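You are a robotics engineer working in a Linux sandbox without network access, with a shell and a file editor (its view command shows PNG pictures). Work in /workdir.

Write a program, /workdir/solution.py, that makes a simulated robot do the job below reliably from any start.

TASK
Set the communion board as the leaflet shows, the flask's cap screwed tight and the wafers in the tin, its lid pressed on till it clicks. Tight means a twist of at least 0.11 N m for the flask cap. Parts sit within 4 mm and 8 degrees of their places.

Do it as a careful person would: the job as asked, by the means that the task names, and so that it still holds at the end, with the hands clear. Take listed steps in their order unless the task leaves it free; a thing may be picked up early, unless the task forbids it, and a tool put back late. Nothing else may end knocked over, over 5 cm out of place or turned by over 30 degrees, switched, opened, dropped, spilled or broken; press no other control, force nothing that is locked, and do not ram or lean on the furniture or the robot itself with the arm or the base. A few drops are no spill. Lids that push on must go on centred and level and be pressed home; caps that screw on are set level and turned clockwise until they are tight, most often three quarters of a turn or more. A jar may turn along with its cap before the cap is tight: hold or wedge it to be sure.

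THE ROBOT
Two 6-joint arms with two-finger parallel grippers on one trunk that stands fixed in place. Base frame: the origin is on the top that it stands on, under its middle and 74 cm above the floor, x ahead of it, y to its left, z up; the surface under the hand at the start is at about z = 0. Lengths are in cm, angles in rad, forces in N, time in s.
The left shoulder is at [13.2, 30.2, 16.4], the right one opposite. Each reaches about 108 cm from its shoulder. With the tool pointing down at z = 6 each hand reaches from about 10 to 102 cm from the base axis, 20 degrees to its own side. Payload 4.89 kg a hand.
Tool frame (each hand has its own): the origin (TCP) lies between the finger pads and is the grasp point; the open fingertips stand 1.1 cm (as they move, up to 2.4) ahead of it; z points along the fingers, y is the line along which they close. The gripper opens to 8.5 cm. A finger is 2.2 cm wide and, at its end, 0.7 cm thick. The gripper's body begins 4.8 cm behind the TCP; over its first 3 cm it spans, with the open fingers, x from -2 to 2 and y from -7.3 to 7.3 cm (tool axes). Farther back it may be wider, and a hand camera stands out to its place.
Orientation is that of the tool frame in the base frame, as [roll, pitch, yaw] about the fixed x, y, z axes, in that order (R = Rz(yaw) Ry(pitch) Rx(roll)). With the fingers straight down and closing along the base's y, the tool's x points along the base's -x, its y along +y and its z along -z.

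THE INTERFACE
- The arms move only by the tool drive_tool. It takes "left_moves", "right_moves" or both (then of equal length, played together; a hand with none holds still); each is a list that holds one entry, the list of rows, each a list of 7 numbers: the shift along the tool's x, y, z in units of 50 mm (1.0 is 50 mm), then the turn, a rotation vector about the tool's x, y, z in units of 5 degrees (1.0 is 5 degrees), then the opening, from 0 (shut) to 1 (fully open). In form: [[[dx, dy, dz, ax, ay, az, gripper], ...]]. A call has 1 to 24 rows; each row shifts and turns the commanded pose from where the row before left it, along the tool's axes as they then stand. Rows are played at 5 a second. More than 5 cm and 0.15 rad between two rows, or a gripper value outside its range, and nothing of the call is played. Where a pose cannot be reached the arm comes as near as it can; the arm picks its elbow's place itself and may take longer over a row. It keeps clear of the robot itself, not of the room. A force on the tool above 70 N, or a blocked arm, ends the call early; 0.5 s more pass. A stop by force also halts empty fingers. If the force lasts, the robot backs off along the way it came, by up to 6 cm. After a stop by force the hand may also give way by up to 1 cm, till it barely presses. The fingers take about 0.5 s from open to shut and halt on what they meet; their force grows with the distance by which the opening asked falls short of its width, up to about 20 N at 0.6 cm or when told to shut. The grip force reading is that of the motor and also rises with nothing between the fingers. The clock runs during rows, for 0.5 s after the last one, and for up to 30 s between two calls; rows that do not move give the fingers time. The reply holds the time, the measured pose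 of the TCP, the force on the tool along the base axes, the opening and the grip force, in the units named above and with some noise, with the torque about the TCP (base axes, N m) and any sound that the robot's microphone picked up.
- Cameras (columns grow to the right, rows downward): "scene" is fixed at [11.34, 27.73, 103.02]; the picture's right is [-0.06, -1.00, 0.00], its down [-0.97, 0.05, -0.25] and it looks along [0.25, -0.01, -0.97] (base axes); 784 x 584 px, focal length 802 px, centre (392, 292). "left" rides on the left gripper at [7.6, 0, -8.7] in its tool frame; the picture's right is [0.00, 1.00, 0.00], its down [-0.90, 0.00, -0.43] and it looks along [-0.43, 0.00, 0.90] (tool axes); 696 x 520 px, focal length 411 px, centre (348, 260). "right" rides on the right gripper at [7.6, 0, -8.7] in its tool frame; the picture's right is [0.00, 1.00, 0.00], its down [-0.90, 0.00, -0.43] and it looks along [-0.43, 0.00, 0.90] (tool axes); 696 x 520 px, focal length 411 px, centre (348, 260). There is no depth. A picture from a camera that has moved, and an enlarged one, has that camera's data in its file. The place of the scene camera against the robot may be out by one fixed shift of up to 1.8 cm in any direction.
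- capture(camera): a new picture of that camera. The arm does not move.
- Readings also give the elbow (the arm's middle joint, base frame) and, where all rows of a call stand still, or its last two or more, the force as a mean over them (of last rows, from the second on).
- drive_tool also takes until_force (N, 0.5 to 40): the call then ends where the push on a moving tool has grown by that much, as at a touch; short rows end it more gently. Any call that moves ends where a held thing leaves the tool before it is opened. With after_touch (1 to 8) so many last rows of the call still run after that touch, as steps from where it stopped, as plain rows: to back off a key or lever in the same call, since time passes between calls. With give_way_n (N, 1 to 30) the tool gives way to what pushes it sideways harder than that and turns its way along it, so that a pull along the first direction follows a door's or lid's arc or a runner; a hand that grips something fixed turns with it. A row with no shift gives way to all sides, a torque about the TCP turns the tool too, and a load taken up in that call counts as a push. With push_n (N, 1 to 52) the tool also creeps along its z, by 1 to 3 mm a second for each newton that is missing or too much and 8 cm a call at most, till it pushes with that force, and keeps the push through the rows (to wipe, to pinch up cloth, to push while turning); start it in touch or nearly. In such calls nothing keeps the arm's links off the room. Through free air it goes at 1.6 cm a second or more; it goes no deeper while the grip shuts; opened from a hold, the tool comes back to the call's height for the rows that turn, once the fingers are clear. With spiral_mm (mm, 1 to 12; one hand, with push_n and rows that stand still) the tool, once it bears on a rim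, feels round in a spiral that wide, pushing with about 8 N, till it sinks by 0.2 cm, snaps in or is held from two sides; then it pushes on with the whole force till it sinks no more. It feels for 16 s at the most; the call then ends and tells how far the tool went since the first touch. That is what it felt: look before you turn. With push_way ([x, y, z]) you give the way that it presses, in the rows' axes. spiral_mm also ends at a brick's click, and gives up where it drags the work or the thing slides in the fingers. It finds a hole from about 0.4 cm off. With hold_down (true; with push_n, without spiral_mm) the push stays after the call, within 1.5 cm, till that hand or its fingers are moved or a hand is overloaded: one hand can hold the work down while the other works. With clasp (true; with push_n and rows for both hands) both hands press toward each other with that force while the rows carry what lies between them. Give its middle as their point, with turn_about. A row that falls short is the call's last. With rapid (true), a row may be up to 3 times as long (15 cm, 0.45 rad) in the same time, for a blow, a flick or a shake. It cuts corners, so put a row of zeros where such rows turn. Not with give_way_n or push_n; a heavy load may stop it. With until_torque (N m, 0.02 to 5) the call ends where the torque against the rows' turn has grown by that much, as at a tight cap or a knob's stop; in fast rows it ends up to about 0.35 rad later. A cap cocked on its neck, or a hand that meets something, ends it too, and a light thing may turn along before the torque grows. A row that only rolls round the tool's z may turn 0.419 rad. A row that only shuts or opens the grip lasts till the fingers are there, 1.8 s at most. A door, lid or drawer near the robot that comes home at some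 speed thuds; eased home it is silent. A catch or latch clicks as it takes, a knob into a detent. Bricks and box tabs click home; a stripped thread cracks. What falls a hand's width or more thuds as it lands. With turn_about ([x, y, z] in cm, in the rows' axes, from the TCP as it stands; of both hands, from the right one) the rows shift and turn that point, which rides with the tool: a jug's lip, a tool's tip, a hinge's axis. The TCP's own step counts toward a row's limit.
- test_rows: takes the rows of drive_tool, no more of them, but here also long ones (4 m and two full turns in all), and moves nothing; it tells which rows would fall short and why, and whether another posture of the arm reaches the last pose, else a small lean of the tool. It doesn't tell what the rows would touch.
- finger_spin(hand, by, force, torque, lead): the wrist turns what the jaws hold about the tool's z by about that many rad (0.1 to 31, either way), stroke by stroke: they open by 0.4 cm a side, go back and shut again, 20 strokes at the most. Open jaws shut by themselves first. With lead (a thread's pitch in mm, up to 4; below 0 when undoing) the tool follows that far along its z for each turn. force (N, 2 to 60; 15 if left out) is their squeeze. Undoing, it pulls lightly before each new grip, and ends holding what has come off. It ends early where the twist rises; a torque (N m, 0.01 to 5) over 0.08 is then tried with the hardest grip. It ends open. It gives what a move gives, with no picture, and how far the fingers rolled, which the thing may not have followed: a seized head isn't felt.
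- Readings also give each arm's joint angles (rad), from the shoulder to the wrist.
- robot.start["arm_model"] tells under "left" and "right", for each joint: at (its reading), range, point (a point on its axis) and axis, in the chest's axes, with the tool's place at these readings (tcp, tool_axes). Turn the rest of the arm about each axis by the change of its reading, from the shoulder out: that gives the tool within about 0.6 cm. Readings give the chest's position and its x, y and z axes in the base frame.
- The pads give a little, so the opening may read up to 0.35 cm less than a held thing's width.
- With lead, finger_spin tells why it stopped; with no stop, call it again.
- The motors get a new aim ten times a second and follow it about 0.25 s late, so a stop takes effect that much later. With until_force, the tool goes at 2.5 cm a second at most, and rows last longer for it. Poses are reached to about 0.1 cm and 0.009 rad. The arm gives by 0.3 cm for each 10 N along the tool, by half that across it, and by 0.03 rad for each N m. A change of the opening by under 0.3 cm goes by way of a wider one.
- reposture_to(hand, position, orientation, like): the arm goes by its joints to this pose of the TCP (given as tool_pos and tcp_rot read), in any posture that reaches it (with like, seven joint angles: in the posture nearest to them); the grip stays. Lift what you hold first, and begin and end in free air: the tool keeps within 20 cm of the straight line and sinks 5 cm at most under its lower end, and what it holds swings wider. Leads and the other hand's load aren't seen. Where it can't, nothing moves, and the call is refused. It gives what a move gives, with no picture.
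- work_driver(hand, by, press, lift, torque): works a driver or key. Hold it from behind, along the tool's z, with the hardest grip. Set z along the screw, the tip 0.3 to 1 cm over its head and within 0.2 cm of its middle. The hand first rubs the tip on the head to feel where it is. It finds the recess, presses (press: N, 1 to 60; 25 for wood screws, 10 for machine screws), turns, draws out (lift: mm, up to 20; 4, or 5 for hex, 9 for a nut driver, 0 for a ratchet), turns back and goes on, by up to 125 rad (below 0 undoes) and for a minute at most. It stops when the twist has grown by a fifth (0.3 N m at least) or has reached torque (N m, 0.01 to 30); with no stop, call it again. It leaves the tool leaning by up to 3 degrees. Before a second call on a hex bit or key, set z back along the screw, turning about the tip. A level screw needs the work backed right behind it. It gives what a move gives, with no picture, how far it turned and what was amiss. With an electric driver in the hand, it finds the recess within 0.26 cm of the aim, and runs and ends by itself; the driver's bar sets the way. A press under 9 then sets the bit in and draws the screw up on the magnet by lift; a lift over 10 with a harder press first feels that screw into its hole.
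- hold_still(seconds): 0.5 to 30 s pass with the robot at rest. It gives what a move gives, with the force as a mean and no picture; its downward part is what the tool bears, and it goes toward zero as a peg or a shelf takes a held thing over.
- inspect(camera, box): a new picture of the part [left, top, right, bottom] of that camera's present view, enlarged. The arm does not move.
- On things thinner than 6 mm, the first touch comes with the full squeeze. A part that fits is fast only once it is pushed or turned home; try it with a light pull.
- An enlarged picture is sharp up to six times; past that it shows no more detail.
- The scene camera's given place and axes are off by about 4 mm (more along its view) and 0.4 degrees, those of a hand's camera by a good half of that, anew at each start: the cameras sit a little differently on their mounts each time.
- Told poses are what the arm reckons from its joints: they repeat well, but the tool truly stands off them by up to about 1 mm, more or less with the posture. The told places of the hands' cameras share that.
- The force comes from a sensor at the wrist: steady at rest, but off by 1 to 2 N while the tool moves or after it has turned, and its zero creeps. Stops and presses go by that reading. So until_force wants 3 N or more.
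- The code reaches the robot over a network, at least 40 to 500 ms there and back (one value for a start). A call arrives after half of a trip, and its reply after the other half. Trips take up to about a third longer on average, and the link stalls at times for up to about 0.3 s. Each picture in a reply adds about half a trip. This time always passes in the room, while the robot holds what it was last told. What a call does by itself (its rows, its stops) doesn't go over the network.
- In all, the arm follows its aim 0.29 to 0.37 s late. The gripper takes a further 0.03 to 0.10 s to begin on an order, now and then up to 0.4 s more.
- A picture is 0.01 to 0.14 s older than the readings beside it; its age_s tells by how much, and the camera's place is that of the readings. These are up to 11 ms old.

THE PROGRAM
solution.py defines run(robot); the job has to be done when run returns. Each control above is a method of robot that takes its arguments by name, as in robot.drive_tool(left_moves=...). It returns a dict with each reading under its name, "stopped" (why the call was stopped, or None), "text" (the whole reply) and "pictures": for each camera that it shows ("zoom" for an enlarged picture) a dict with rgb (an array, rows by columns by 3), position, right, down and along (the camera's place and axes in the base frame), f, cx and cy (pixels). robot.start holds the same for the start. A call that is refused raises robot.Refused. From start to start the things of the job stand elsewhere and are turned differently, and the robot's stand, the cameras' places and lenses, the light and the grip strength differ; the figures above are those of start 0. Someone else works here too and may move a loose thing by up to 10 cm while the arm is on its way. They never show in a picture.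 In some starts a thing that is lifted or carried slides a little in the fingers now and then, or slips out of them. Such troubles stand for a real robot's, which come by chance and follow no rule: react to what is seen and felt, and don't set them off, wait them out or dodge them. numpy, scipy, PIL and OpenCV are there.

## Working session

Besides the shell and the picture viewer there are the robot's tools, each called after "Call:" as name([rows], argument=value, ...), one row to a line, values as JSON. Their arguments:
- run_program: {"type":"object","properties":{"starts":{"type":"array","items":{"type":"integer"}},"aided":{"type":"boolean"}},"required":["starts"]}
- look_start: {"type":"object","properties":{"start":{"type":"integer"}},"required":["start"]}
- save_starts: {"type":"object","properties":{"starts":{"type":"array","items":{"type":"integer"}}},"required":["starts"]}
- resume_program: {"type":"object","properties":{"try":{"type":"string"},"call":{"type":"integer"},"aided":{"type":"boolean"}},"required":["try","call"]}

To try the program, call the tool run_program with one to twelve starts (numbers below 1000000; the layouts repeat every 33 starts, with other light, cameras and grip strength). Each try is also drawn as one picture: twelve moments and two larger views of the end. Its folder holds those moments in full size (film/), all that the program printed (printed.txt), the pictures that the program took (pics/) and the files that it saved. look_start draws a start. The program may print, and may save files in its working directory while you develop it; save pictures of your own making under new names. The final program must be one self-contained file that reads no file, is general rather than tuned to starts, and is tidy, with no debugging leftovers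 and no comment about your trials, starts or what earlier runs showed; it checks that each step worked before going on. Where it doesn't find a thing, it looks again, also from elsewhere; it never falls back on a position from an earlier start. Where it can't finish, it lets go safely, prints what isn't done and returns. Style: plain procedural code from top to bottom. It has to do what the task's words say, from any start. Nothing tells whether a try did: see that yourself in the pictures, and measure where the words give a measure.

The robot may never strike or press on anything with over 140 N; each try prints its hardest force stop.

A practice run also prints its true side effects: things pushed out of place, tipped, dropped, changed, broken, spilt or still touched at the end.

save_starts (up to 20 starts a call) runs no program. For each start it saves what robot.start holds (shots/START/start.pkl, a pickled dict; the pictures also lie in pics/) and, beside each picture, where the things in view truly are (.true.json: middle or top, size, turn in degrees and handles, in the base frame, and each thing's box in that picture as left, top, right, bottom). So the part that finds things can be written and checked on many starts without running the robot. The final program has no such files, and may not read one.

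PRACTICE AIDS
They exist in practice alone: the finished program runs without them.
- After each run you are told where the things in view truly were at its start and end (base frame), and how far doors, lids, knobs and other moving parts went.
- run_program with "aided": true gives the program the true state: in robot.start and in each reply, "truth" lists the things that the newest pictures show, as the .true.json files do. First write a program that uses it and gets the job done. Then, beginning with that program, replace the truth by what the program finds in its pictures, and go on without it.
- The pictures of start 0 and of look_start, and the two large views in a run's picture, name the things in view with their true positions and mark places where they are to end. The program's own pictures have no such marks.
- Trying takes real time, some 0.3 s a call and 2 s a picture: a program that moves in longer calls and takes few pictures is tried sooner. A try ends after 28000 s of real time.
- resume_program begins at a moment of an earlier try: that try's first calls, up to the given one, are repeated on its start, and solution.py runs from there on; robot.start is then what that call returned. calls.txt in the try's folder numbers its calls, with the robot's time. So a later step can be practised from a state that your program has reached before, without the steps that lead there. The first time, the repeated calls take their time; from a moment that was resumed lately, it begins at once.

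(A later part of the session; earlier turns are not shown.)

```bash
cd /workdir && cat src/6_stock.py src/7_job.py
```

```text
# ---------------------------------------------------------------- keeping track of things

def look(cell, hand):
    view = view_of(cell, hand, cell["robot"].capture(camera=hand)["pictures"][hand])
    if not cell["load"]:
        carve(cell, view)
        cell["views"] = cell["views"][-17:] + [view]
    return view


def loose_parts(cell, kind=None):
    return [thing for thing in cell["things"]
            if thing["kind"] in GRIP and "step" not in thing and kind in (None, thing["kind"])]


def missing_kinds(cell):
    have = [thing["kind"] for thing in [*cell["things"], *cell["load"].values()]]
    return [kind for kind in GRIP if have.count(kind) < sum(step[0] == kind for step in STEPS)]


def seat_pose(cell, step):
    _, place, foot, _ = step
    board = cell["board"]["pose"]
    return np.array([*placed(board, [[*place, foot]])[0], board[3], 0])


def seated_part(cell, step, hand):
    """A step's part as it sits when it has just been set in its place.  A cover has yet to be made fast."""
    pose = raised(seat_pose(cell, step), THREAD_LENGTH * (step[0] == "cap"))
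    return {"kind": step[0], "pose": pose, "step": step, "set by": hand, "fast": step[0] not in COVERS}


def part_of(cell, step):
    return next((thing for thing in cell["things"] if thing.get("step") == step), None)


def open_steps(cell):
    done = [thing["step"] for thing in cell["things"] if thing.get("fast")]
    return [step for step in STEPS if step not in done]


def set_board(cell, pose):
    """Note where the board is, and with it what has been set on it."""
    cell["board"]["pose"] = pose * [1, 1, 1, 1, 0]
    for thing in cell["things"]:
        if "step" in thing:
            thing["pose"][[0, 1, 3]] = seat_pose(cell, thing["step"])[[0, 1, 3]]


def open_ground(cell, near=None):
    """Points of the table and the board where a part could rest: not deep inside unknown clutter."""
    low, high = WORK_AREA if near is None else (near[:2] - 22, near[:2] + 22)
    ground = ground_grid(low, high, 0.25, 0).reshape(-1, 3)
    bare = ndimage.uniform_filter(np.float32(cell["clutter"] == 0), 11)
    ground = ground[ndimage.map_coordinates(bare, (ground[:, :2] - WORK_AREA[0]).T, order=1) > 0.3]
    return ground + BOARD_TOP * UP * (distance_to("board", cell["board"]["pose"], ground + UP) < 0)[:, None]


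def take_stock(cell, near=None):
    """Look through the recent pictures for the parts that are missing.  One that fell may lie, or be in its place."""
    chart_clutter(cell)
    ground, found = open_ground(cell, near), []
    for kind in missing_kinds(cell):
        fell = kind in cell["fallen"]
        points = ground[fell | (ground[:, 2] == 0)]
        for tilt in (0.0, LYING[kind])[:1 + fell] if len(points) else ():
            found += [(score, weight, {"kind": kind, "pose": pose})
                      for score, weight, pose in candidates(cell["views"], kind, points, tilt)]
        for step in {step[1]: step for step in open_steps(cell)[::-1]}.values():
            if fell and step[0] == kind and not part_of(cell, step):
                thing = seated_part(cell, step, cell["worker"])
                scores, weights = likeness(cell["views"], kind, thing["pose"], nearby(0.25), cell["things"])
                found.append((scores.max(), weights.max() + 0.5, thing))
    for score, weight, thing in sorted(found, key=lambda entry: -entry[0]):
        kind, pose = thing["kind"], thing["pose"]
        apart = thing_gaps(cell["things"], carried(pose, np.pad(core_of(kind), [(0, 0), (0, 1)]))).min()
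        if kind == "cap" and pose[4] < 0.1 and has_hole(cell["views"], kind, pose):
            continue
        sure = weight > 0.7 and score > KIT[kind]["match"] + 0.1 * max(1.5 - weight, 0)
        if kind in missing_kinds(cell) and sure and (apart > -0.1 or "step" in thing):
            cell["things"].append(thing)
            cell["seen"].add(kind)
    chart_clutter(cell)


def lose(cell, thing, upset=False):
    """A part is not where it was; until it is found again, the ground round that place counts as taken."""
    cell["things"], cell["views"], cell["last place"] = others_than(cell, thing), [], thing["pose"]
    if upset:
        cell["fallen"].add(thing["kind"])
    around = np.linalg.norm(ground_grid(*WORK_AREA, 1.0, 0)[..., :2] - thing["pose"][:2], axis=-1) < 13
    cell["clutter"][around] = np.maximum(cell["clutter"][around], np.ceil(height_of(thing["kind"])))
    chart_clutter(cell)


def look_down_on(cell, place, height, roll):
    """A picture of a place from above, by whichever hand can take it, the wrist turned about this far."""
    for hand in sorted(SIDE, key=lambda hand: hand != cell["worker"]):
        try:
            return look_with(cell, hand, place, height, roll)
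        except Setback:
            continue
    raise Setback(f"no hand can look at {np.round(place[:2])}")


def look_with(cell, hand, place, height, roll):
    level = np.arange(-12, 13, 4)
    shifts = np.array(list(product(level, level, (0, 3, 8), (0, -0.5, 0.5), [0])))
    poses = shifts + [place[0], place[1], height, 0, 0]
    poses[:, 3] += posture(cell, hand, poses)["heading"] + roll
    cell["gap"][hand] = 0 if hand in cell["load"] else WIDE_OPEN
    go_to_best(cell, hand, poses, np.linalg.norm(shifts * [0.3, 0.3, 0.3, 3, 0], axis=1))
    return look(cell, hand)


def search(cell, kinds):
    """Look from more and more places, first where a part was last seen, till no part of these kinds is missing."""
    near = cell.pop("last place", None)
    for roll in () if near is None else (0.0, 2.1, -2.1):
        with suppress(Setback):
            look_down_on(cell, near, 24, roll)
        if roll:
            cell["fallen"].update(kinds)
        if len(cell["views"]) > 1:
            take_stock(cell, near)
        if not set(kinds) & set(missing_kinds(cell)):
            return
    for hand, pose, heading in LOOKOUTS + [("right", pose, 2.6) for pose in OVERVIEW]:
        cell["gap"][hand] = WIDE_OPEN
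        with suppress(Setback):
            park = park_pose(cell, OTHER[hand], np.clip(heading, *swing_range(cell, OTHER[hand])))
            go_to(cell, hand, np.array(pose, float), park)
            look(cell, hand)
            take_stock(cell)
        if not set(kinds) & set(missing_kinds(cell)):
            return
    raise Setback("not found: " + ", ".join(missing_kinds(cell)))


def recognise(cell, view, thing, extra=()):
    """Fit a known thing to a new picture: its pose, whether it matches there, and whether it is well in sight."""
    kind, others, shifts = thing["kind"], [*others_than(cell, thing), *extra], nearby(1.0)
    scores = likeness([view], kind, thing["pose"], shifts, others)[0] - 0.1 * np.linalg.norm(shifts, axis=1)
    pose = thing["pose"] + [*shifts[scores.argmax()], 0, 0]
    spread = (0.2, 0.2, 0.05 if kind == "board" else 0.001, 0.1, 0.001)
    reaches = (2.5, 1.5, 1.5) if len(turns_of(kind, pose)) > 2 else (8, 5, 3, 2, 1.5)
    pose = fit_pose([view], kind, pose, spread, reaches=reaches, others=others)
    score, weight = likeness([view], kind, pose, others=others)
    return pose, score[0] > 0.8 * KIT[kind]["match"], weight[0] > 1.3


def check_surroundings(cell, view, target):
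    """Measure a part from a close picture, and see that the things round it are still there.  Raises if not."""
    pose, matches, _ = recognise(cell, view, target)
    gone = [] if matches else [target]
    for thing in [cell["board"], *loose_parts(cell)]:
        sight = view["position"] - middle_of(thing["kind"], thing["pose"])
        if thing is not target and thing["kind"] not in cell["doubted"] and np.hypot(*sight[:2]) < 1.2 * sight[2]:
            _, matches, well_seen = recognise(cell, view, thing)
            if well_seen and not matches:
                gone.append(thing)
                cell["doubted"].add(thing["kind"])
    for thing in gone:
        relocate_board(cell) if thing is cell["board"] else lose(cell, thing)
    if gone:
        cell["views"].append(view)
        carve(cell, view)
        raise Setback(f"the {gone[0]['kind']} is not where it was")
    target["pose"] = pose


def is_seated(cell, view, thing):
    pose, matches, _ = recognise(cell, view, thing)
    return matches and np.linalg.norm(pose[:2] - thing["pose"][:2]) < (0.6 if thing["kind"] == "wafers" else 0.4)


def check_board(cell):
    """Look the board over.  A part that shows in its place from none of three sides has to be found and set again."""
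    doubtful = list({thing["step"][1]: thing for thing in cell["things"] if "step" in thing}.values())
    for roll in (0.0, 2.1, -2.1):
        view = look_down_on(cell, (doubtful[0] if roll else cell["board"])["pose"], 20, roll)
        pose, matches, _ = recognise(cell, view, cell["board"])
        set_board(cell, pose) if matches else relocate_board(cell)
        doubtful = [thing for thing in doubtful if not is_seated(cell, view, thing)]
        if not doubtful:
            return
    for thing in doubtful:
        lose(cell, thing, upset=True)
    check_board(cell)


def relocate_board(cell):
    views = []
    for roll in (0.0, 2.1, -2.1):
        views.append(look_down_on(cell, cell["board"]["pose"], 28, roll))
        pose, score = find_board(views)
        if score > KIT["board"]["match"]:
            set_board(cell, pose)
            return
    raise Setback("the board is not to be seen")


def calibrate(cell, hand):
    """Find how a hand's camera really sits on its mount, from pictures of the board with the wrist turned three ways."""
    views = [look_with(cell, hand, cell["board"]["pose"], z, roll) for roll, z in ((2.1, 16), (0, 14), (-2.1, 16))]
    others, spread = others_than(cell, cell["board"]), [1, 1, 0.05, 0.1, 0.001, 0.3, 0.3, 0.3, 0.006, 0.006, 0.006]
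    values = fit(lambda trial: [(remounted(view, trial[5:]), "board", trial[:5]) for view in views],
                 [*cell["board"]["pose"], 0, 0, 0, 0, 0, 0], spread, (14, 10, 6, 4, 2.5, 1.5), others)
    if min(likeness([remounted(view, values[5:])], "board", values[:5], others=others)[0] for view in views) < 0.55:
        relocate_board(cell)
        raise Setback("the board is not where it was")
    views = [view for view in cell["views"] if view["camera"] == hand]
    values = fit(lambda trial: [(remounted(view, trial[5:]), "board", trial[:5]) for view in views],
                 values, spread, (2.5, 1.5, 1.5), others)
    cell["mount"][hand] = values[5:]
    cell["views"] = [remounted(view, cell["mount"].get(view["camera"], np.zeros(6))) for view in cell["views"]]
    set_board(cell, values[:5])


def survey(cell):
    """Lift the left hand out of the way, look the table over with the right, and find the board and the parts."""
    cell["things"], cell["views"] = [], []
    chart_clutter(cell)
    travel(cell, "left", park_pose(cell, "left", heading_of(cell, "left")))
    for pose in OVERVIEW:
        with suppress(Setback):
            travel(cell, "right", np.array(pose, float))
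            look(cell, "right")
    if not cell["views"]:
        raise Setback("the table cannot be looked over")
    pose, score = find_board(cell["views"])
    if score < KIT["board"]["match"]:
        raise Setback("the board is not to be seen")
    cell["board"] = {"kind": "board", "pose": pose}
    cell["things"] = [cell["board"]]
    chart_clutter(cell)
    calibrate(cell, "right")
    take_stock(cell)


# ---------------------------------------------------------------- picking up and setting down

def seat_goal(cell, step):
    """A part's place on the board.  Covers are put on with the hand upright."""
    kind, _, _, rim = step
    pose = seated_part(cell, step, None)["pose"]
    return {"step": step, "poses": turns_of(kind, pose), "costs": 0.0, "rim": rim, "lift": rim - pose[2] + HOVER,
            "ledge": 0.0 if kind in COVERS else rim, "tilts": (-0.1, 0.1) if kind in COVERS else (-0.6, 1.1)}


def table_goal(cell, kind, near, tilt=0.0):
    """Free places on the table, not far off, where the right hand has room to take a part again by its top end."""
    spots = ground_grid(*WORK_AREA, 2.0, 0).reshape(-1, 3)
    balls = np.column_stack([spots + 2.5 * UP, np.full(len(spots), radius_of(kind))])[:, None]
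    room = np.minimum(thing_gaps(cell["things"], balls).min(0), clutter_gap(cell, balls - [0, 0, 2.5, 0]) - 1)
    left, right, way = (np.linalg.norm(spots[:, :2] - point[:2], axis=1) for point in (*cell["base"].values(), near))
    costs = np.where((room > 1.5) & (left > 22) & (right > 35) & (right < 80), 0.06 * way + 0.6 * (5 - room), np.inf)
    poses, prices = [], []
    while len(poses) < 6 and np.isfinite(costs.min()):
        spot = spots[costs.argmin()]
        poses.append([resting(kind, *spot, yaw, tilt) for yaw in np.arange(0, 2 * np.pi, np.pi / 8)])
        prices += [costs.min()] * len(poses[-1])
        costs[np.linalg.norm(spots - spot, axis=1) < 7] = np.inf
    if not poses:
        raise Setback("there is no free place on the table")
    poses = np.concatenate(poses)
    beyond = carried(poses, np.array([[0, 0, height_of(kind) + 7, 4]])) + [0, 0, 4, 0]
    room = np.minimum(thing_gaps(cell["things"], beyond).min(0), clutter_gap(cell, beyond))
    return {"step": None, "poses": poses, "costs": prices + 0.8 * (5 - room), "lift": 1.2, "ledge": 0.0,
            "tilts": (-0.8, 1.6)}


def close_on(cell, hand, kind, grasp, room):
    """Feel down round a part and grip it.  If that fails, the hand opens and goes back up."""
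    width, trouble = GRIP[kind][0], f"the fingers met something on the way down to the {kind}"
    if not move(cell, hand, grasp, step=0.5, until_force=6):
        move_exactly(cell, hand, grasp)
        set_gap(cell, hand, 0)
        if abs(finger_gap(cell, hand) - width) < 0.35:
            return
        set_gap(cell, hand, width + room)
        trouble = f"the fingers did not close on the {kind}"
    move(cell, hand, raised(grasp, 4.0))
    raise Setback(trouble)


def pick_up(cell, thing, plan):
    hand, kind, hold = plan["hand"], thing["kind"], plan["hold"]
    lift = look_lift(kind, thing["pose"], plan["pick"])
    cell["gap"][hand] = GRIP[kind][0] + GRIP_ROOM
    go_to(cell, hand, raised(plan["pick"], lift), plan["park"])
    before = thing["pose"]
    check_surroundings(cell, look(cell, hand), thing)
    change = (thing["pose"] - before) * [1, 1, 1, len(turns_of(kind, before)) <= 2, 0]
    if np.linalg.norm(change[:2]) > 0.6:
        raise Setback(f"the {kind} has shifted")
    grasp = unwound(cell, hand, hand_for(part_at(plan["pick"], hold) + change, hold))[0]
    move(cell, hand, raised(grasp, lift - 1.5))
    cell["handled"] = True
    try:
        close_on(cell, hand, kind, grasp, GRIP_ROOM)
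    except Setback:
        cell["shunned"][hand].append(grasp)
        lose(cell, thing, upset=True)
        raise
    cell["things"] = others_than(cell, thing)
    cell["load"][hand] = {"kind": kind, "hold": hold}
    check_hold(cell, hand, look(cell, hand), GRIPPED)
    if move(cell, hand, raised(grasp, 1.0), step=0.5, rest=0):
< truncated lines 312-316 >
...d part can be made to match the picture, and its pose in the hand at that."""
    kind, contact, guesses = load["kind"], np.array([0, 0, -GRIP[load["kind"]][1], 0, 0]), []
    slides = 0.05 * np.array(list(product(range(-14, 15), range(-3, 4), range(-32, 4))))
    for swing in 0.06 * np.arange(-12, 13):
        costs = abs(slides) @ prices[:3] + abs(swing) * prices[3]
        shifts, costs = slides[costs < 0.18] @ axes_of(here * [1, 1, 1, 1, 0]).T, costs[costs < 0.18]
        if len(shifts):
            pivot = hand_for(load["hold"], contact) + [0, 0, 0, 0, swing]
            scores = likeness([view], kind, part_at(here, part_at(pivot, contact)), shifts)[0] - costs
            guesses.append((scores.max(), *pivot[:3] + shifts[scores.argmax()] @ axes_of(here), *pivot[3:]))
    score, *pivot = max(guesses)
    return score, part_at(np.array(pivot), contact)


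def check_hold(cell, hand, view, prices):
    """Measure how the part sits in the fingers."""
    load, here = cell["load"][hand], hand_pose(cell, hand)
    score, hold = likeliest_hold(view, here, load, prices)
    if score < 0.7 * load.setdefault("score", score):
        other_score, other = likeliest_hold(view, here, load, UPSET)
        score, hold = (other_score, other) if other_score > score + 0.05 else (score, hold)
    if score < 0.5 * KIT[load["kind"]]["match"]:
        raise Setback(f"the {load['kind']} does not sit properly in the fingers")
    load["hold"] = hold


def line_up(cell, hand, goal):
    """Bring the held part just above its goal, by what the camera shows of both.  Returns the hand's pose for landing."""
    load, index = cell["load"][hand], None
    kind = load["kind"]
    for _ in range(6):
        if index is None:
            poses = landing_poses(kind, load["hold"], goal)
            station = poses, landing_costs(cell, hand, kind, poses, goal), GRIP[kind][0] + RELEASE_ROOM, goal["lift"] + 4
            choice = choose(cell, hand, [station])
            if choice is None:
                raise Setback(f"there is no room to set the {kind} down")
            _, park, (index,) = choice
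            go_to(cell, hand, raised(poses[index], goal["lift"]), park)
        view = look(cell, hand)
        check_hold(cell, hand, view, CARRIED)
        if goal["step"]:
            held = {"kind": kind, "pose": part_at(hand_pose(cell, hand), load["hold"])}
            pose, matches, _ = recognise(cell, view, cell["board"], [held])
            set_board(cell, pose) if matches else relocate_board(cell)
            goal = seat_goal(cell, goal["step"])
            if not matches:
                index = None
                continue
        landing = unwound(cell, hand, landing_poses(kind, load["hold"], goal)[index])[0]
        error = raised(landing, goal["lift"]) - hand_pose(cell, hand)
        if np.linalg.norm(error[:3]) < 0.3 and abs(error[4]) < 0.05:
            move_exactly(cell, hand, raised(landing, goal["lift"] - 0.6))
            return landing
        move_exactly(cell, hand, raised(landing, goal["lift"]))
    raise Setback(f"the {kind} could not be lined up")


def lower(cell, hand, goal):
    """Ease the held part down into its place.  If it bears on the rim instead, see how it sits and feel it in."""
    load = cell["load"][hand]
    enough = 0.25 if load["kind"] in COVERS else 1.0
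    for tried in range(4):
        landing = line_up(cell, hand, goal)
        touched = move(cell, hand, raised(landing, -0.2), step=0.15, until_force=4)
        if tried and touched and depth_in(cell, hand, goal) < enough and is_holding(cell, hand):
            play(cell, hand, rest=8, push_n=5, spiral_mm=3)
        if not is_holding(cell, hand):
            raise Setback(f"the {load['kind']} slipped out of the fingers")
        if not touched or not goal["step"] or depth_in(cell, hand, goal) > enough:
            return
        rise = np.clip(depth_in(cell, hand, goal), -1, 1) * UP
        load["hold"] = load["hold"] + [*rise @ hand_frame(cell, hand)[1], 0, 0]
        move_exactly(cell, hand, raised(landing, goal["lift"] + 0.5))
        check_hold(cell, hand, look(cell, hand), BUMPED)
    raise Setback(f"the {load['kind']} did not go into place")


def depth_in(cell, hand, goal):
    """How far the held part's foot has gone down past the rim."""
    return goal["rim"] - part_at(hand_pose(cell, hand), cell["load"][hand]["hold"])[2]


def is_holding(cell, hand):
    return finger_gap(cell, hand) > 0.5 * GRIP[cell["load"][hand]["kind"]][0]


def draw_back(cell, hand, thing):
    """Raise the fingers till they are clear of a part's top."""
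    here = hand_pose(cell, hand)
    goal = raised(here, max(look_lift(thing["kind"], thing["pose"], here), 0))
    if move(cell, hand, goal, step=1.5, rest=2):
        move(cell, hand, goal, step=1.5, rest=2)


def let_go(cell, hand):
    """Open the fingers and draw them up.  Returns the part as a loose thing."""
    load = cell["load"].pop(hand)
    thing = {"kind": load["kind"], "pose": part_at(hand_pose(cell, hand), load["hold"])}
    cell["things"].append(thing)
    set_gap(cell, hand, GRIP[thing["kind"]][0] + RELEASE_ROOM)
    draw_back(cell, hand, thing)
    return thing


def set_aside(cell, hand, goal):
    lower(cell, hand, goal)
    thing = let_go(cell, hand)
    thing["pose"][[2, 4]] = goal["poses"][0, [2, 4]]
    thing["set aside at"] = goal["poses"][0, 4]


# ---------------------------------------------------------------- the cap and the lid

def roll_room(cell, hand):
    """How far the upright hand can turn from here, clockwise and the other way."""
    here, gap, room = hand_pose(cell, hand), GRIP["cap"][0] + RELEASE_ROOM, []
    for way in (-1, 1):
        poses = here + np.outer(np.arange(0.1, 6, 0.1), [0, 0, 0, way, 0])
        things = [thing for thing in cell["things"] if thing["kind"] not in ("flask", "cap")]
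        clear = thing_gaps(things, moving_balls(cell, hand, poses, gap)).min(0) > 0.5
        clear &= self_clearance(cell, hand, poses, gap, hand_pose(cell, OTHER[hand])) > SELF_MARGIN
        room.append(max(0.1 * np.cumprod(clear).sum() - 0.15, 0))
    return room


def roll_rows(angle, step):
    """Rows that turn the hand clockwise about its own axis."""
    count = int(abs(angle) / step) + 1
    return [[0, 0, 0, 0, 0, np.degrees(angle / count) / 5]] * count


def run_down(cell, hand, cap, least):
    """Turn the cap clockwise, stroke by stroke, till it sinks no more.  A light push keeps the flask still."""
    width, seat, turned = GRIP["cap"][0], seat_pose(cell, cap["step"]), 0.0
    while turned < least + 2.5:
        set_gap(cell, hand, width + RELEASE_ROOM)
        play(cell, hand, roll_rows(-roll_room(cell, hand)[1], 0.4))
        grip = hand_for(cap["pose"], hold_for("cap", 0.0, []))
        grip[3] = hand_pose(cell, hand)[3]
        close_on(cell, hand, "cap", grip, RELEASE_ROOM)
        stroke = roll_room(cell, hand)[0] / (2 * np.pi)
        play(cell, hand, rest=3, push_n=7)
        height = hand_pose(cell, hand)[2]
        play(cell, hand, roll_rows(2 * np.pi * stroke, 0.25), push_n=7)
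        sank = height - hand_pose(cell, hand)[2]
        turned += max(stroke, 0.1)
        cap["pose"][2] = max(cap["pose"][2] - THREAD_PITCH * stroke, seat[2])
        if turned > least and sank < 0.5 * THREAD_PITCH * stroke:
            break
    set_gap(cell, hand, width + RELEASE_ROOM)
    draw_back(cell, hand, cap)


def touch_top(cell, hand, cover, gap):
    """Set the fingertips on the middle of a cover."""
    pose = raised(cover["pose"], height_of(cover["kind"]) + tip_ahead(gap))
    pose[3], cell["gap"][hand] = hand_pose(cell, hand)[3], gap
    move(cell, hand, raised(pose, 1.2), step=0.5)
    move_exactly(cell, hand, raised(pose, 0.8))
    if not move(cell, hand, raised(pose, -0.5), step=0.12, until_force=4):
        raise Setback(f"the {cover['kind']} is not under the fingers")


def tighten(cell, hand, cap):
    """Wedge the flask down in its recess by pressing on the cap, and turn.  Returns whether the cap bore the twist."""
    clockwise, back = roll_room(cell, hand)
    play(cell, hand, roll_rows(-np.clip(1.2 - clockwise, 0, back), 0.4))
    touch_top(cell, hand, cap, 1.0)
    play(cell, hand, rest=6, push_n=45)
    stopped = play(cell, hand, roll_rows(min(0.95, clockwise + back), 0.04), push_n=45, until_torque=TIGHT)
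    play(cell, hand, [[0, 0, -0.1, 0, 0, 0]] * 5)
    draw_back(cell, hand, cap)
    return "torque" in (stopped or "")


def screw_tight(cell, hand, cap):
    for least in (2.5, 0.5, 0.5):
        run_down(cell, hand, cap, least)
        if tighten(cell, hand, cap):
            return
    raise Setback("the cap does not come tight")


def press_home(cell, hand, lid):
    """Press the lid with the fingertips and listen for its click."""
    for force in (25, 45):
        touch_top(cell, hand, lid, 2.5)
        play(cell, hand, rest=6, push_n=force)
        play(cell, hand, [[0, 0, -0.1, 0, 0, 0]] * 5)
        draw_back(cell, hand, lid)
        if "snap" in cell["heard"] or "click" in cell["heard"]:
            return
    raise Setback("the lid did not click")


def fasten(cell, cover):
    """Screw or press a cover that has been set on, with the hand upright over it."""
    kind, hand = cover["kind"], cover["set by"]
    poses = hand_for(turns_of(kind, cover["pose"]), hold_for(kind, 0.0, []))
    lift, cell["gap"][hand] = look_lift(kind, cover["pose"], poses), GRIP[kind][0] + RELEASE_ROOM
    if np.linalg.norm(hand_pose(cell, hand)[:3] - raised(poses[0], lift)[:3]) > 1:
        go_to_best(cell, hand, poses, lift=lift)
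        if not is_seated(cell, look(cell, hand), cover):
            raise Setback(f"the {kind} does not sit in its place")
    (screw_tight if kind == "cap" else press_home)(cell, hand, cover)
    cover["fast"] = True


# ---------------------------------------------------------------- the job

def plan_aside(cell, thing, tilt=0.0, limit=np.inf):
    """A trip to a free place on the table, unless the part has just been set down like that."""
    if thing.get("set aside at") == tilt:
        return None
    return plan_trip(cell, thing, table_goal(cell, thing["kind"], thing["pose"], tilt), limit)


def plan_step(cell, step):
    """The next trip toward a step: straight to the board, else by way of the table, else to make room."""
    kind, best, limit = step[0], None, np.inf
    parts = loose_parts(cell, kind)
    for thing in parts:
        if plan := plan_trip(cell, thing, seat_goal(cell, step), limit):
            best, limit = (thing, plan), plan["cost"]
    for thing in parts:
        if limit > DETOUR + 1 and (plan := plan_aside(cell, thing, limit=limit - DETOUR)):
            best, limit = (thing, plan), plan["cost"] + DETOUR
    if best:
        return best
    for thing in parts:
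        if abs(thing["pose"][4]) > 0.5 and (plan := plan_aside(cell, thing, LYING[kind])):
            return thing, plan
    places = np.array([parts[0]["pose"][:2], seat_pose(cell, step)[:2], cell["base"]["left"][:2]])
    neighbours = [(np.linalg.norm(places - thing["pose"][:2], axis=1).min() - 1.5 * height_of(thing["kind"]), thing)
                  for thing in loose_parts(cell)]
    for apart, thing in sorted(neighbours, key=lambda entry: entry[0]):
        if apart < 9 and (plan := plan_aside(cell, thing)):
            return thing, plan
    raise Setback(f"no hand can get at the {kind}")


def make_trip(cell, step):
    """Carry one part: the step's own to its place, where it is then seen to sit, or any out of the way."""
    chart_clutter(cell)
    thing, plan = plan_step(cell, step)
    hand = plan["hand"]
    if hand not in cell["mount"]:
        calibrate(cell, hand)
        return
    pick_up(cell, thing, plan)
    if not plan["goal"]["step"]:
        set_aside(cell, hand, plan["goal"])
        return
    cell["heard"] = ""
    lower(cell, hand, seat_goal(cell, step))
    thing = let_go(cell, hand)
    thing.update(seated_part(cell, step, hand))
    if not is_seated(cell, look(cell, hand), thing):
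        raise Setback(f"the {step[0]} did not show in place")


def do_step(cell, step):
    if "last place" in cell:
        with suppress(Setback):
            search(cell, missing_kinds(cell))
    while not part_of(cell, step):
        make_trip(cell, step) if loose_parts(cell, step[0]) else search(cell, [step[0]])
    if not part_of(cell, step)["fast"]:
        cell["handled"] = True
        fasten(cell, part_of(cell, step))
    cell["handled"] = False


def recover(cell):
    """After a setback, stand whatever is still held on the table, and find out what has been dropped or upset."""
    for hand, load in list(cell["load"].items()):
        for _ in range(3):
            if hand in cell["load"] and is_holding(cell, hand):
                with suppress(Setback):
                    set_aside(cell, hand, table_goal(cell, load["kind"], hand_pose(cell, hand)))
        if hand in cell["load"]:
            if is_holding(cell, hand):
                move(cell, hand, hand_pose(cell, hand) * [1, 1, 0, 1, 1], step=0.3, until_force=4)
            lose(cell, let_go(cell, hand), upset=True)
    if cell.pop("handled", False):
        check_board(cell)


def attempt(cell, action, *arguments):
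    """Carry an action out, or tidy up after its setback.  Returns whether it worked."""
    try:
        action(cell, *arguments)
        return True
    except Setback as setback:
        print(f"Setback: {setback}.")
        with suppress(Setback):
            recover(cell)
        return False


def withdraw(cell):
    hand = cell["worker"]
    for _, place in parking_places(cell, hand):
        with suppress(Setback):
            return travel(cell, hand, place)


def run(robot):
    start = robot.start
    cell = {"robot": robot, "reading": start, "heard": "", "worker": "right", "load": {}, "mount": {}, "greens": {},
            "things": [], "views": [], "seen": set(), "fallen": set(), "doubted": set(),
            "gap": dict.fromkeys(SIDE, WIDE_OPEN), "shunned": {hand: [] for hand in SIDE},
            "base": {hand: np.add(start["arm_model"][hand]["point"][0], start["chest position"]) for hand in SIDE},
            "clutter": np.full(ground_grid(*WORK_AREA, 1.0, 0).shape[:2], CLUTTER_TOP)}
    cell["first heading"] = heading_of(cell, "left")
    if not any(attempt(cell, survey) for _ in range(3)):
        print("Nothing is done: the board was not found.")
        return
    if missing_kinds(cell):
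        attempt(cell, search, missing_kinds(cell))
    tries_left = {step[1]: TRIES for step in STEPS}
    for _ in range(3):
        while steps := [step for step in open_steps(cell) if tries_left[step[1]]]:
            if not attempt(cell, do_step, steps[0]):
                tries_left[steps[0][1]] -= 1
        undone = open_steps(cell)
        if attempt(cell, check_board) and open_steps(cell) == undone:
            break
    withdraw(cell)
    undone = ", ".join(step[0] for step in open_steps(cell))
    print(f"Not done: {undone}." if undone else "The board is set.")
```

```bash
cd /workdir && sed -n 68,82p src/7_job.py; cat src/3_shapes.py src/4_see.py
```

```text
    cell["things"] = others_than(cell, thing)
    cell["load"][hand] = {"kind": kind, "hold": hold}
    check_hold(cell, hand, look(cell, hand), GRIPPED)
    if move(cell, hand, raised(grasp, 1.0), step=0.5, rest=0):
        raise Setback(f"the {kind} could not be lifted")


def likeliest_hold(view, here, load, prices):
    """How well a held part can be made to match the picture, and its pose in the hand at that."""
    kind, contact, guesses = load["kind"], np.array([0, 0, -GRIP[load["kind"]][1], 0, 0]), []
    slides = 0.05 * np.array(list(product(range(-14, 15), range(-3, 4), range(-32, 4))))
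    for swing in 0.06 * np.arange(-12, 13):
        costs = abs(slides) @ prices[:3] + abs(swing) * prices[3]
        shifts, costs = slides[costs < 0.18] @ axes_of(here * [1, 1, 1, 1, 0]).T, costs[costs < 0.18]
        if len(shifts):


# ---------------------------------------------------------------- shapes of the kit

def blocks_of(kind):
    return KIT[kind].get("cones") or KIT[kind]["boxes"]


def is_round(kind):
    return "cones" in KIT[kind]


def height_of(kind):
    return max(block[1] for block in blocks_of(kind))


def radius_of(kind):
    return max(max(block[2:]) for block in blocks_of(kind))


def middle_of(kind, pose):
    return placed(pose, [[0, 0, height_of(kind) / 2]])[..., 0, :]


def distance_to(kind, pose, points):
    """How far points lie outside a thing, taken as solid; negative inside."""
    x, y, z = np.moveaxis((points - pose[:3]) @ axes_of(pose), -1, 0)
    nearest = np.inf
    for bottom, top, one, two in blocks_of(kind):
        beyond = [np.maximum(bottom - z, z - top)]
        if is_round(kind):
            beyond.append(np.hypot(x, y) - np.interp(z, [bottom, top], [one, two]))
        else:
            beyond += [abs(x) - one, abs(y) - two]
        outside = np.sqrt(sum(np.maximum(part, 0) ** 2 for part in beyond))
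        nearest = np.minimum(nearest, outside + np.minimum(np.max(beyond, 0), 0))
    return nearest


def edge_rows(points, along, one, two, sharp=1.0):
    """Edge samples as rows: point, direction, the normals of the faces that meet there, and whether it is a crease."""
    rows = np.concatenate(np.broadcast_arrays(points, along, one, two), -1).reshape(-1, 12)
    return np.column_stack([rows, np.full(len(rows), sharp)])


def spokes(count=36, turn=0.0):
    angles = (np.arange(count) + turn) * 2 * np.pi / count
    return np.stack([np.cos(angles), np.sin(angles), 0 * angles], -1)


def box_edges(middle, half):
    rows = []
    for a, b, c in (np.roll(np.eye(3), turn, 0) for turn in range(3)):
        run = np.linspace(-1, 1, int(np.clip(half @ a * 6, 2, 40)) + 2)[1:-1, None] * a
        rows += [edge_rows(middle + (run + p * b + q * c) * half, a, p * b, q * c) for p in (-1, 1) for q in (-1, 1)]
    return np.concatenate(rows)


@lru_cache(None)
def edges_of(kind):
    """Every line of a thing that can show in a picture."""
    out, around, rows = spokes(), spokes(turn=9), []
    for bottom, top, one, two in blocks_of(kind):
        if not is_round(kind):
            rows.append(box_edges((bottom + top) / 2 * UP, np.array([one, two, (top - bottom) / 2])))
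            continue
        low, high, slope = one * out + bottom * UP, two * out + top * UP, (one - two) / (top - bottom) * UP
        side = np.linspace(low, high, int((top - bottom) / 0.35) + 2)[1:-1]
        rows += [edge_rows(low, around, out + slope, -UP), edge_rows(high, around, out + slope, UP),
                 edge_rows(side, high - low, spokes(turn=-0.5) + slope, spokes(turn=0.5) + slope, 0.0)]
    rows += [edge_rows(radius * out + z * UP, around, UP, UP) for radius, z in KIT[kind].get("rings", [])]
    if kind == "board":
        for down in (0, CHAMFER):
            rows += [edge_rows((radius - down) * out + [u, v, BOARD_TOP - down], around, UP, UP)
                     for u, v, radius in ROUND_RECESSES]
            square = box_edges([*SQUARE_RECESS[:2], BOARD_TOP - down], np.append(np.subtract(SQUARE_RECESS[2:], down), 0))
            rows.append(square[square[:, 8] + square[:, 11] > 0])
    return np.concatenate(rows)


@lru_cache(None)
def core_of(kind):
    """Points spread through a thing."""
    radius = radius_of(kind)
    points = np.random.default_rng(0).uniform([-radius, -radius, 0], [radius, radius, height_of(kind)], (4000, 3))
    return points[distance_to(kind, np.zeros(5), points) < -0.15][:48]


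def resting(kind, x, y, support=0.0, yaw=0.0, tilt=0.0):
    """The pose of a part that rests on a level surface with its middle over this point."""
    pose = np.array([0, 0, 0, yaw, tilt], float)
    pose[:3] = *([x, y] - middle_of(kind, pose)[:2]), support - placed(pose, edges_of(kind)[:, :3])[:, 2].min()
    return pose


def top_of(kind, pose):
    return placed(pose, edges_of(kind)[:, :3])[:, 2].max()


def part_at(hand_poses, hold):
    """Where a held part is, given its pose in the hand's frame."""
    return np.concatenate([placed(hand_poses, hold[None, :3])[..., 0, :], hand_poses[..., 3:] + hold[3:]], -1)


def hand_for(part_poses, hold):
    """Where the hand must be for its part to be at these poses."""
    poses = part_poses - hold * [0, 0, 0, 1, 1]
    return poses + part_poses - part_at(poses, hold)


# ---------------------------------------------------------------- pictures

def robot_balls(cell):
    """The whole robot as it now stands."""
    balls = [beads(a, b, r + 1.5, 16) for a, b, r in TRUNK]
    for hand in SIDE:
        pose = hand_pose(cell, hand)
        balls += [links_of(posture(cell, hand, pose[None]), "column", "shoulder", "upper", "fore", "wrist")[0],
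                  carried(pose, hand_balls(finger_gap(cell, hand)))]
    return np.concatenate(balls)


def free_range(cell, view, shape):
    """For each pixel, how far the camera sees before the robot is in the way."""
    rows, columns = np.mgrid[1.5:shape[0]:4, 1.5:shape[1]:4]
    rays = np.dstack([columns - view["centre"][0], rows - view["centre"][1], np.full(rows.shape, view["f"])])
    rays = np.float32(rays @ view["axes"].T / np.linalg.norm(rays, axis=-1, keepdims=True))
    reach = np.full(rows.shape, 999, np.float32)
    for *centre, radius in robot_balls(cell):
        offset = np.float32(centre - view["position"])
        away = np.linalg.norm(offset)
        if away > radius + 3:
            hit = rays @ offset > np.sqrt(away ** 2 - radius ** 2)
            reach[hit] = np.minimum(reach[hit], away)
    reach = cv2.morphologyEx(reach, cv2.MORPH_OPEN, cv2.getStructuringElement(cv2.MORPH_ELLIPSE, (11, 11)))
    return cv2.resize(reach, shape[::-1], interpolation=cv2.INTER_NEAREST)


def table_tint(cell, camera, tint, bright):
    """The colour in which this camera shows the table top: the commonest green of its pictures so far."""
    red, blue = tint[::3, ::3][bright[::3, ::3]].T
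    green = (0.6 * red + 0.4 * blue < -0.05) & (blue < 0.06)
    counts, ticks, _ = np.histogram2d(red[green], blue[green], np.arange(-0.35, 0.15, 0.005))
    cell["greens"][camera] = cell["greens"].get(camera, 0) + ndimage.gaussian_filter(counts, 3)
    return ticks[list(np.unravel_index(cell["greens"][camera].argmax(), counts.shape))] + 0.0025


def view_of(cell, camera, picture):
    """Work a picture up into what the finders use: colour masks, edges and the camera's place."""
    turn, _, back = np.linalg.svd(np.array([picture["right"], picture["down"], picture["along"]], float).T)
    view = {"camera": camera, "told": (np.array(picture["position"], float), turn @ back), "f": picture["f"],
            "centre": np.array([picture["cx"], picture["cy"]]) - 0.5}
    view = remounted(view, cell["mount"].get(camera, np.zeros(6)))
    rgb = np.asarray(picture["rgb"], np.float32)
    view["range"] = free_range(cell, view, rgb.shape[:2])

    soft = np.log(cv2.GaussianBlur(rgb, (0, 0), 1.2) + 8)
    tint, bright = soft[..., ::2] - soft[..., 1:2], soft.max(-1) > np.log(36)
    red, blue = np.moveaxis(tint - np.float32(table_tint(cell, camera, tint, bright)), -1, 0)
    for name, ((r0, b0), (r1, b1), width) in COLOURS.items():
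        share = np.clip(((red - r0) * (r1 - r0) + (blue - b0) * (b1 - b0)) / ((r1 - r0) ** 2 + (b1 - b0) ** 2), 0, 1)
        near = (red - r0 - share * (r1 - r0)) ** 2 + (blue - b0 - share * (b1 - b0)) ** 2 < width ** 2
        view[name] = np.uint8(near & bright)

    shade = np.log(cv2.GaussianBlur(rgb, (0, 0), 0.7) + 20)
    view["shade"] = np.dstack([shade.mean(-1), shade[..., 0] - shade[..., 1], 0.7 * (shade[..., 2] - shade[..., 1])])
    gx, gy = (cv2.Sobel(view["shade"], -1, *order, scale=1 / 8) for order in ((1, 0), (0, 1)))
    xx, yy, xy = (cv2.GaussianBlur((a * b).sum(-1), (0, 0), 1.2) for a, b in ((gx, gx), (gy, gy), (gx, gy)))
    view["grain"] = np.dstack([xx - yy, 2 * xy]) / (xx + yy + 0.03 ** 2)[..., None]
    return view


def remounted(view, fix):
    """The same view with the camera shifted and turned a little on its mount."""
    position, axes = view["told"]
    return dict(view, position=position + axes @ fix[:3], axes=axes @ Rotation.from_rotvec(fix[3:]).as_matrix())


def project(view, points):
    seen = (points - view["position"]) @ view["axes"]
    return view["f"] * seen[..., :2] / np.maximum(seen[..., 2:], 0.5) + view["centre"]


def sample(image, pixels):
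    """Values of an image at a table of pixels; zero outside it."""
    return cv2.remap(image, np.float32(np.clip(pixels, -9, 9999)), None, cv2.INTER_LINEAR)


def in_sight(view, points):
    """Which of a table of points lie in the picture and are not hidden by the robot."""
    return sample(view["range"], project(view, points)) > np.linalg.norm(points - view["position"], axis=-1)


# ---------------------------------------------------------------- matching shapes to pictures

def clear_of(view, points, things):
    """Which points are not hidden by these things."""
    sight = view["position"] - points
    rays = points + np.geomspace(0.3, 11, 14)[:, None, None] * sight / np.linalg.norm(sight, axis=1, keepdims=True)
    clear = np.ones(len(points), bool)
    for thing in things:
        clear &= distance_to(thing["kind"], thing["pose"], rays).min(0) > -0.04
    return clear


def outline(view, kind, pose, others=()):
    """The lines of a thing that show in a view: points in its own frame, and their normals in the picture."""
    rows = edges_of(kind)
    sight = (view["position"] - pose[:3]) @ axes_of(pose) - rows[:, :3]
    one, two = (sight * rows[:, 6:9]).sum(1) > 0, (sight * rows[:, 9:12]).sum(1) > 0
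    rows = rows[np.where(rows[:, 12] > 0, one | two, one ^ two)]
    rows = rows[clear_of(view, placed(pose, rows[:, :3]), [*others, {"kind": kind, "pose": pose}])]
    points = placed(pose, rows[:, :3])
    along = project(view, placed(pose, rows[:, :3] + 0.01 * rows[:, 3:6])) - project(view, points)
    return rows[:, :3], along[:, ::-1] * [1, -1] / (np.linalg.norm(along, axis=1, keepdims=True) + 1e-9)


def likeness(views, kind, pose, shifts=np.zeros((1, 3)), others=()):
    """How well edges and colour agree with a thing at this pose plus each shift, and how well it is in sight."""
    total, weight = np.zeros(len(shifts)), np.zeros(len(shifts))
    core = placed(pose, core_of(kind)) + shifts[:, None]
    for view in views:
        if not in_sight(view, core[:, ::8]).any():
            continue
        points, normals = outline(view, kind, pose, others)
        if len(points) < 8:
            continue
        points = placed(pose, points) + shifts[:, None]
        shown = in_sight(view, points)
        core_shown = in_sight(view, core) & clear_of(view, placed(pose, core_of(kind)), others)
        grain = sample(view["grain"], project(view, points))
        agree = grain[..., 0] * (normals[:, 0] ** 2 - normals[:, 1] ** 2) + grain[..., 1] * 2 * normals.prod(1)
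        edges = (agree * shown).sum(1) / (shown.sum(1) + 1)
        colour = (sample(view[KIT[kind]["colour"]], project(view, core)) * core_shown).sum(1) / (core_shown.sum(1) + 1)
        sharpness = min(1.5, view["f"] / np.linalg.norm(pose[:3] - view["position"]) / 10)
        worth = shown.mean(1) * core_shown.mean(1) * sharpness ** 2
        total += worth * edges * np.clip(colour / 0.6, 0, 1)
        weight += worth
    return total / (weight + 0.05), weight


def nearest_edges(view, kind, pose, reach, others):
    """Pair a thing's outline with the edges found within reach (pixels) across it."""
    points, normals = outline(view, kind, pose, others)
    if len(points) == 0:
        return points, normals, normals, np.zeros(0)
    pixels, shown = project(view, placed(pose, points)), in_sight(view, placed(pose, points)[None])[0]
    steps = np.arange(-reach - 1, reach + 1.1, 0.5)
    across = pixels[:, None] + steps[:, None] * normals[:, None]
    shown &= sample(view["range"], across).min(1) > 0
    profile = sum(sample(view["shade"], across + aside * normals[:, None, ::-1] * [1, -1]) for aside in (-1.5, 0, 1.5))
    slope = np.linalg.norm(profile[:, 2:] - profile[:, :-2], axis=-1) / 3
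    before, here, after, steps = slope[:, :-2], slope[:, 1:-1], slope[:, 2:], steps[2:-2]
    merit = ((here > before) & (here >= after)) * here ** 2 / (here ** 2 + 0.04 ** 2) * np.exp(-(steps / reach) ** 2)
    best = np.arange(len(points)), merit.argmax(1)
    offset = (steps + 0.25 * (after - before) / np.maximum(2 * here - before - after, 1e-6))[best]
    keep = shown & (merit[best] > 0.05)
    return points[keep], normals[keep], (pixels + offset[:, None] * normals)[keep], merit[best][keep]


def fit(layout, start, spread, reaches=(6, 4, 2.5, 1.5, 1.5), others=()):
    """Adjust values, each expected within its spread, till outlines lie on the edges in the pictures.

    layout(values) lists (view, kind, pose).
    """
    start, spread = np.array(start, float), np.array(spread, float)
    values = start.copy()
    for reach in reaches:
        pairs = [nearest_edges(view, kind, pose, reach, others) for view, kind, pose in layout(values)]
        merit = np.concatenate([pair[3] for pair in pairs])
        misses = [np.concatenate([((project(view, placed(pose, points)) - found) * normals).sum(1)
                                  for (view, _, pose), (points, normals, found, _) in zip(layout(trial), pairs)])
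                  for trial in [values, *(values + 0.01 * np.diag(spread))]]
        slopes, step = (np.array(misses[1:]) - misses[0]) / 0.01, np.zeros(len(values))
        for _ in range(4):
            weighted = slopes * merit / (1 + ((misses[0] + step @ slopes) / (0.4 * reach)) ** 2) / 4
            step = -np.linalg.solve(weighted @ slopes.T + np.eye(len(values)),
                                    weighted @ misses[0] + (values - start) / spread)
        values = values + step * spread
    return values


def fit_pose(views, kind, pose, spread=(1, 1, 0.001, 0.2, 0.001), **options):
    """Refine a thing's pose; by default it only slides and turns on what it stands on."""
    return fit(lambda values: [(view, kind, values) for view in views], pose, spread, **options)


# ---------------------------------------------------------------- finding things

def ground_grid(low, high, step, z):
    x, y = np.meshgrid(np.arange(low[0], high[0], step), np.arange(low[1], high[1], step), indexing="ij")
    return np.dstack([x, y, np.full(x.shape, z)])


def nearby(reach):
    """Level shifts on a fine grid."""
    return ground_grid((-reach, -reach), (reach + 0.01, reach + 0.01), 1 / 14, 0).reshape(-1, 3)


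def share_of(views, colour, points):
    """For a table of points, in what share of the views that see them they show this colour."""
    shown = [in_sight(view, points) for view in views]
    hits = sum(sample(view[colour], project(view, points)) * seen for view, seen in zip(views, shown))
    return hits / np.maximum(sum(shown), 1)


def find_board(views, others=()):
    """The board's pose and how well it matches."""
    grid = ground_grid(*WORK_AREA, 0.5, BOARD_TOP)
    evidence = np.float32(share_of(views, "wood", grid) - share_of(views, "table", grid))
    patch, guesses = ground_grid((-15, -15), (15.1, 15.1), 0.5, 1.2), []
    for yaw in np.arange(0, np.pi, np.pi / 60):
        stencil = np.clip(0.5 - 2 * distance_to("board", np.array([0, 0, 0, yaw, 0]), patch), 0, 1)
        cover = cv2.filter2D(evidence, -1, np.float32(stencil), borderType=cv2.BORDER_CONSTANT)
        guesses.append((cover.max(), *grid.reshape(-1, 3)[cover.argmax(), :2], yaw))
    _, x, y, yaw = max(guesses)
    poses = [fit_pose(views, "board", [x, y, 0, yaw + turn, 0], reaches=(12, 8, 5, 3, 2), others=others)
             for turn in (0, np.pi)]
    scores = [likeness(views, "board", pose, others=others)[0][0] for pose in poses]
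    return poses[np.argmax(scores)], max(scores)


def has_hole(views, kind, pose):
    """Whether a dark spot shows in the middle of a thing's top, as on a nut that is otherwise much like the cap."""
    disc = [pose[0], pose[1], top_of(kind, pose)] + np.linspace(0.1, 0.8, 8)[:, None, None] * spokes(12)
    shades = [sample(view["shade"], project(view, disc))[..., 0] for view in views if in_sight(view, disc).all()]
    return np.median([np.median(shade[5:]) - shade[:4].min() for shade in shades] or [0]) > 0.35


def candidates(views, kind, ground, tilt=0.0, count=8):
    """The likeliest poses of a part that rests at this tilt over one of these points: (score, weight, pose)."""
    upright_round = is_round(kind) and abs(np.sin(tilt)) < 0.01
    yaws = [0.0] if upright_round else np.arange(0, np.pi if tilt == 0 else 2 * np.pi, np.pi / 12)
    probe = 0.9 * height_of(kind) if upright_round else middle_of(kind, resting(kind, 0, 0, tilt=tilt))[2]
    spots = np.concatenate([part[share_of(views, KIT[kind]["colour"], part[None] + probe * UP)[0] > 0.4]
                            for part in np.array_split(ground, len(ground) // 30000 + 1)])
    tiles, guesses = (spots // [6, 6, 1]) @ [1, 100, 10000], []
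    for tile in np.unique(tiles):
        group = spots[tiles == tile]
        for yaw in yaws:
            pose = resting(kind, *group.mean(0), yaw, tilt)
            scores = likeness(views, kind, pose, group - group.mean(0))[0]
            guesses += [(scores[index], group[index], pose + [*(group[index] - group.mean(0)), 0, 0])
                        for index in np.argsort(-scores)[:12] if scores[index] > 0.15]
    taken, found = [], []
    for _, spot, pose in sorted(guesses, key=lambda guess: -guess[0]):
        if len(taken) < count and all(np.linalg.norm(spot - other) > 2 for other in taken):
            taken.append(spot)
            near = [view for view in views if in_sight(view, spot[None, None] + probe * UP)[0, 0]] or views
            pose = fit_pose(near, kind, pose, reaches=(4, 2.5, 1.5))
            score, weight = likeness(views, kind, pose)
            found.append((score[0], weight[0], pose))
    return sorted(found, key=lambda entry: -entry[0])
```

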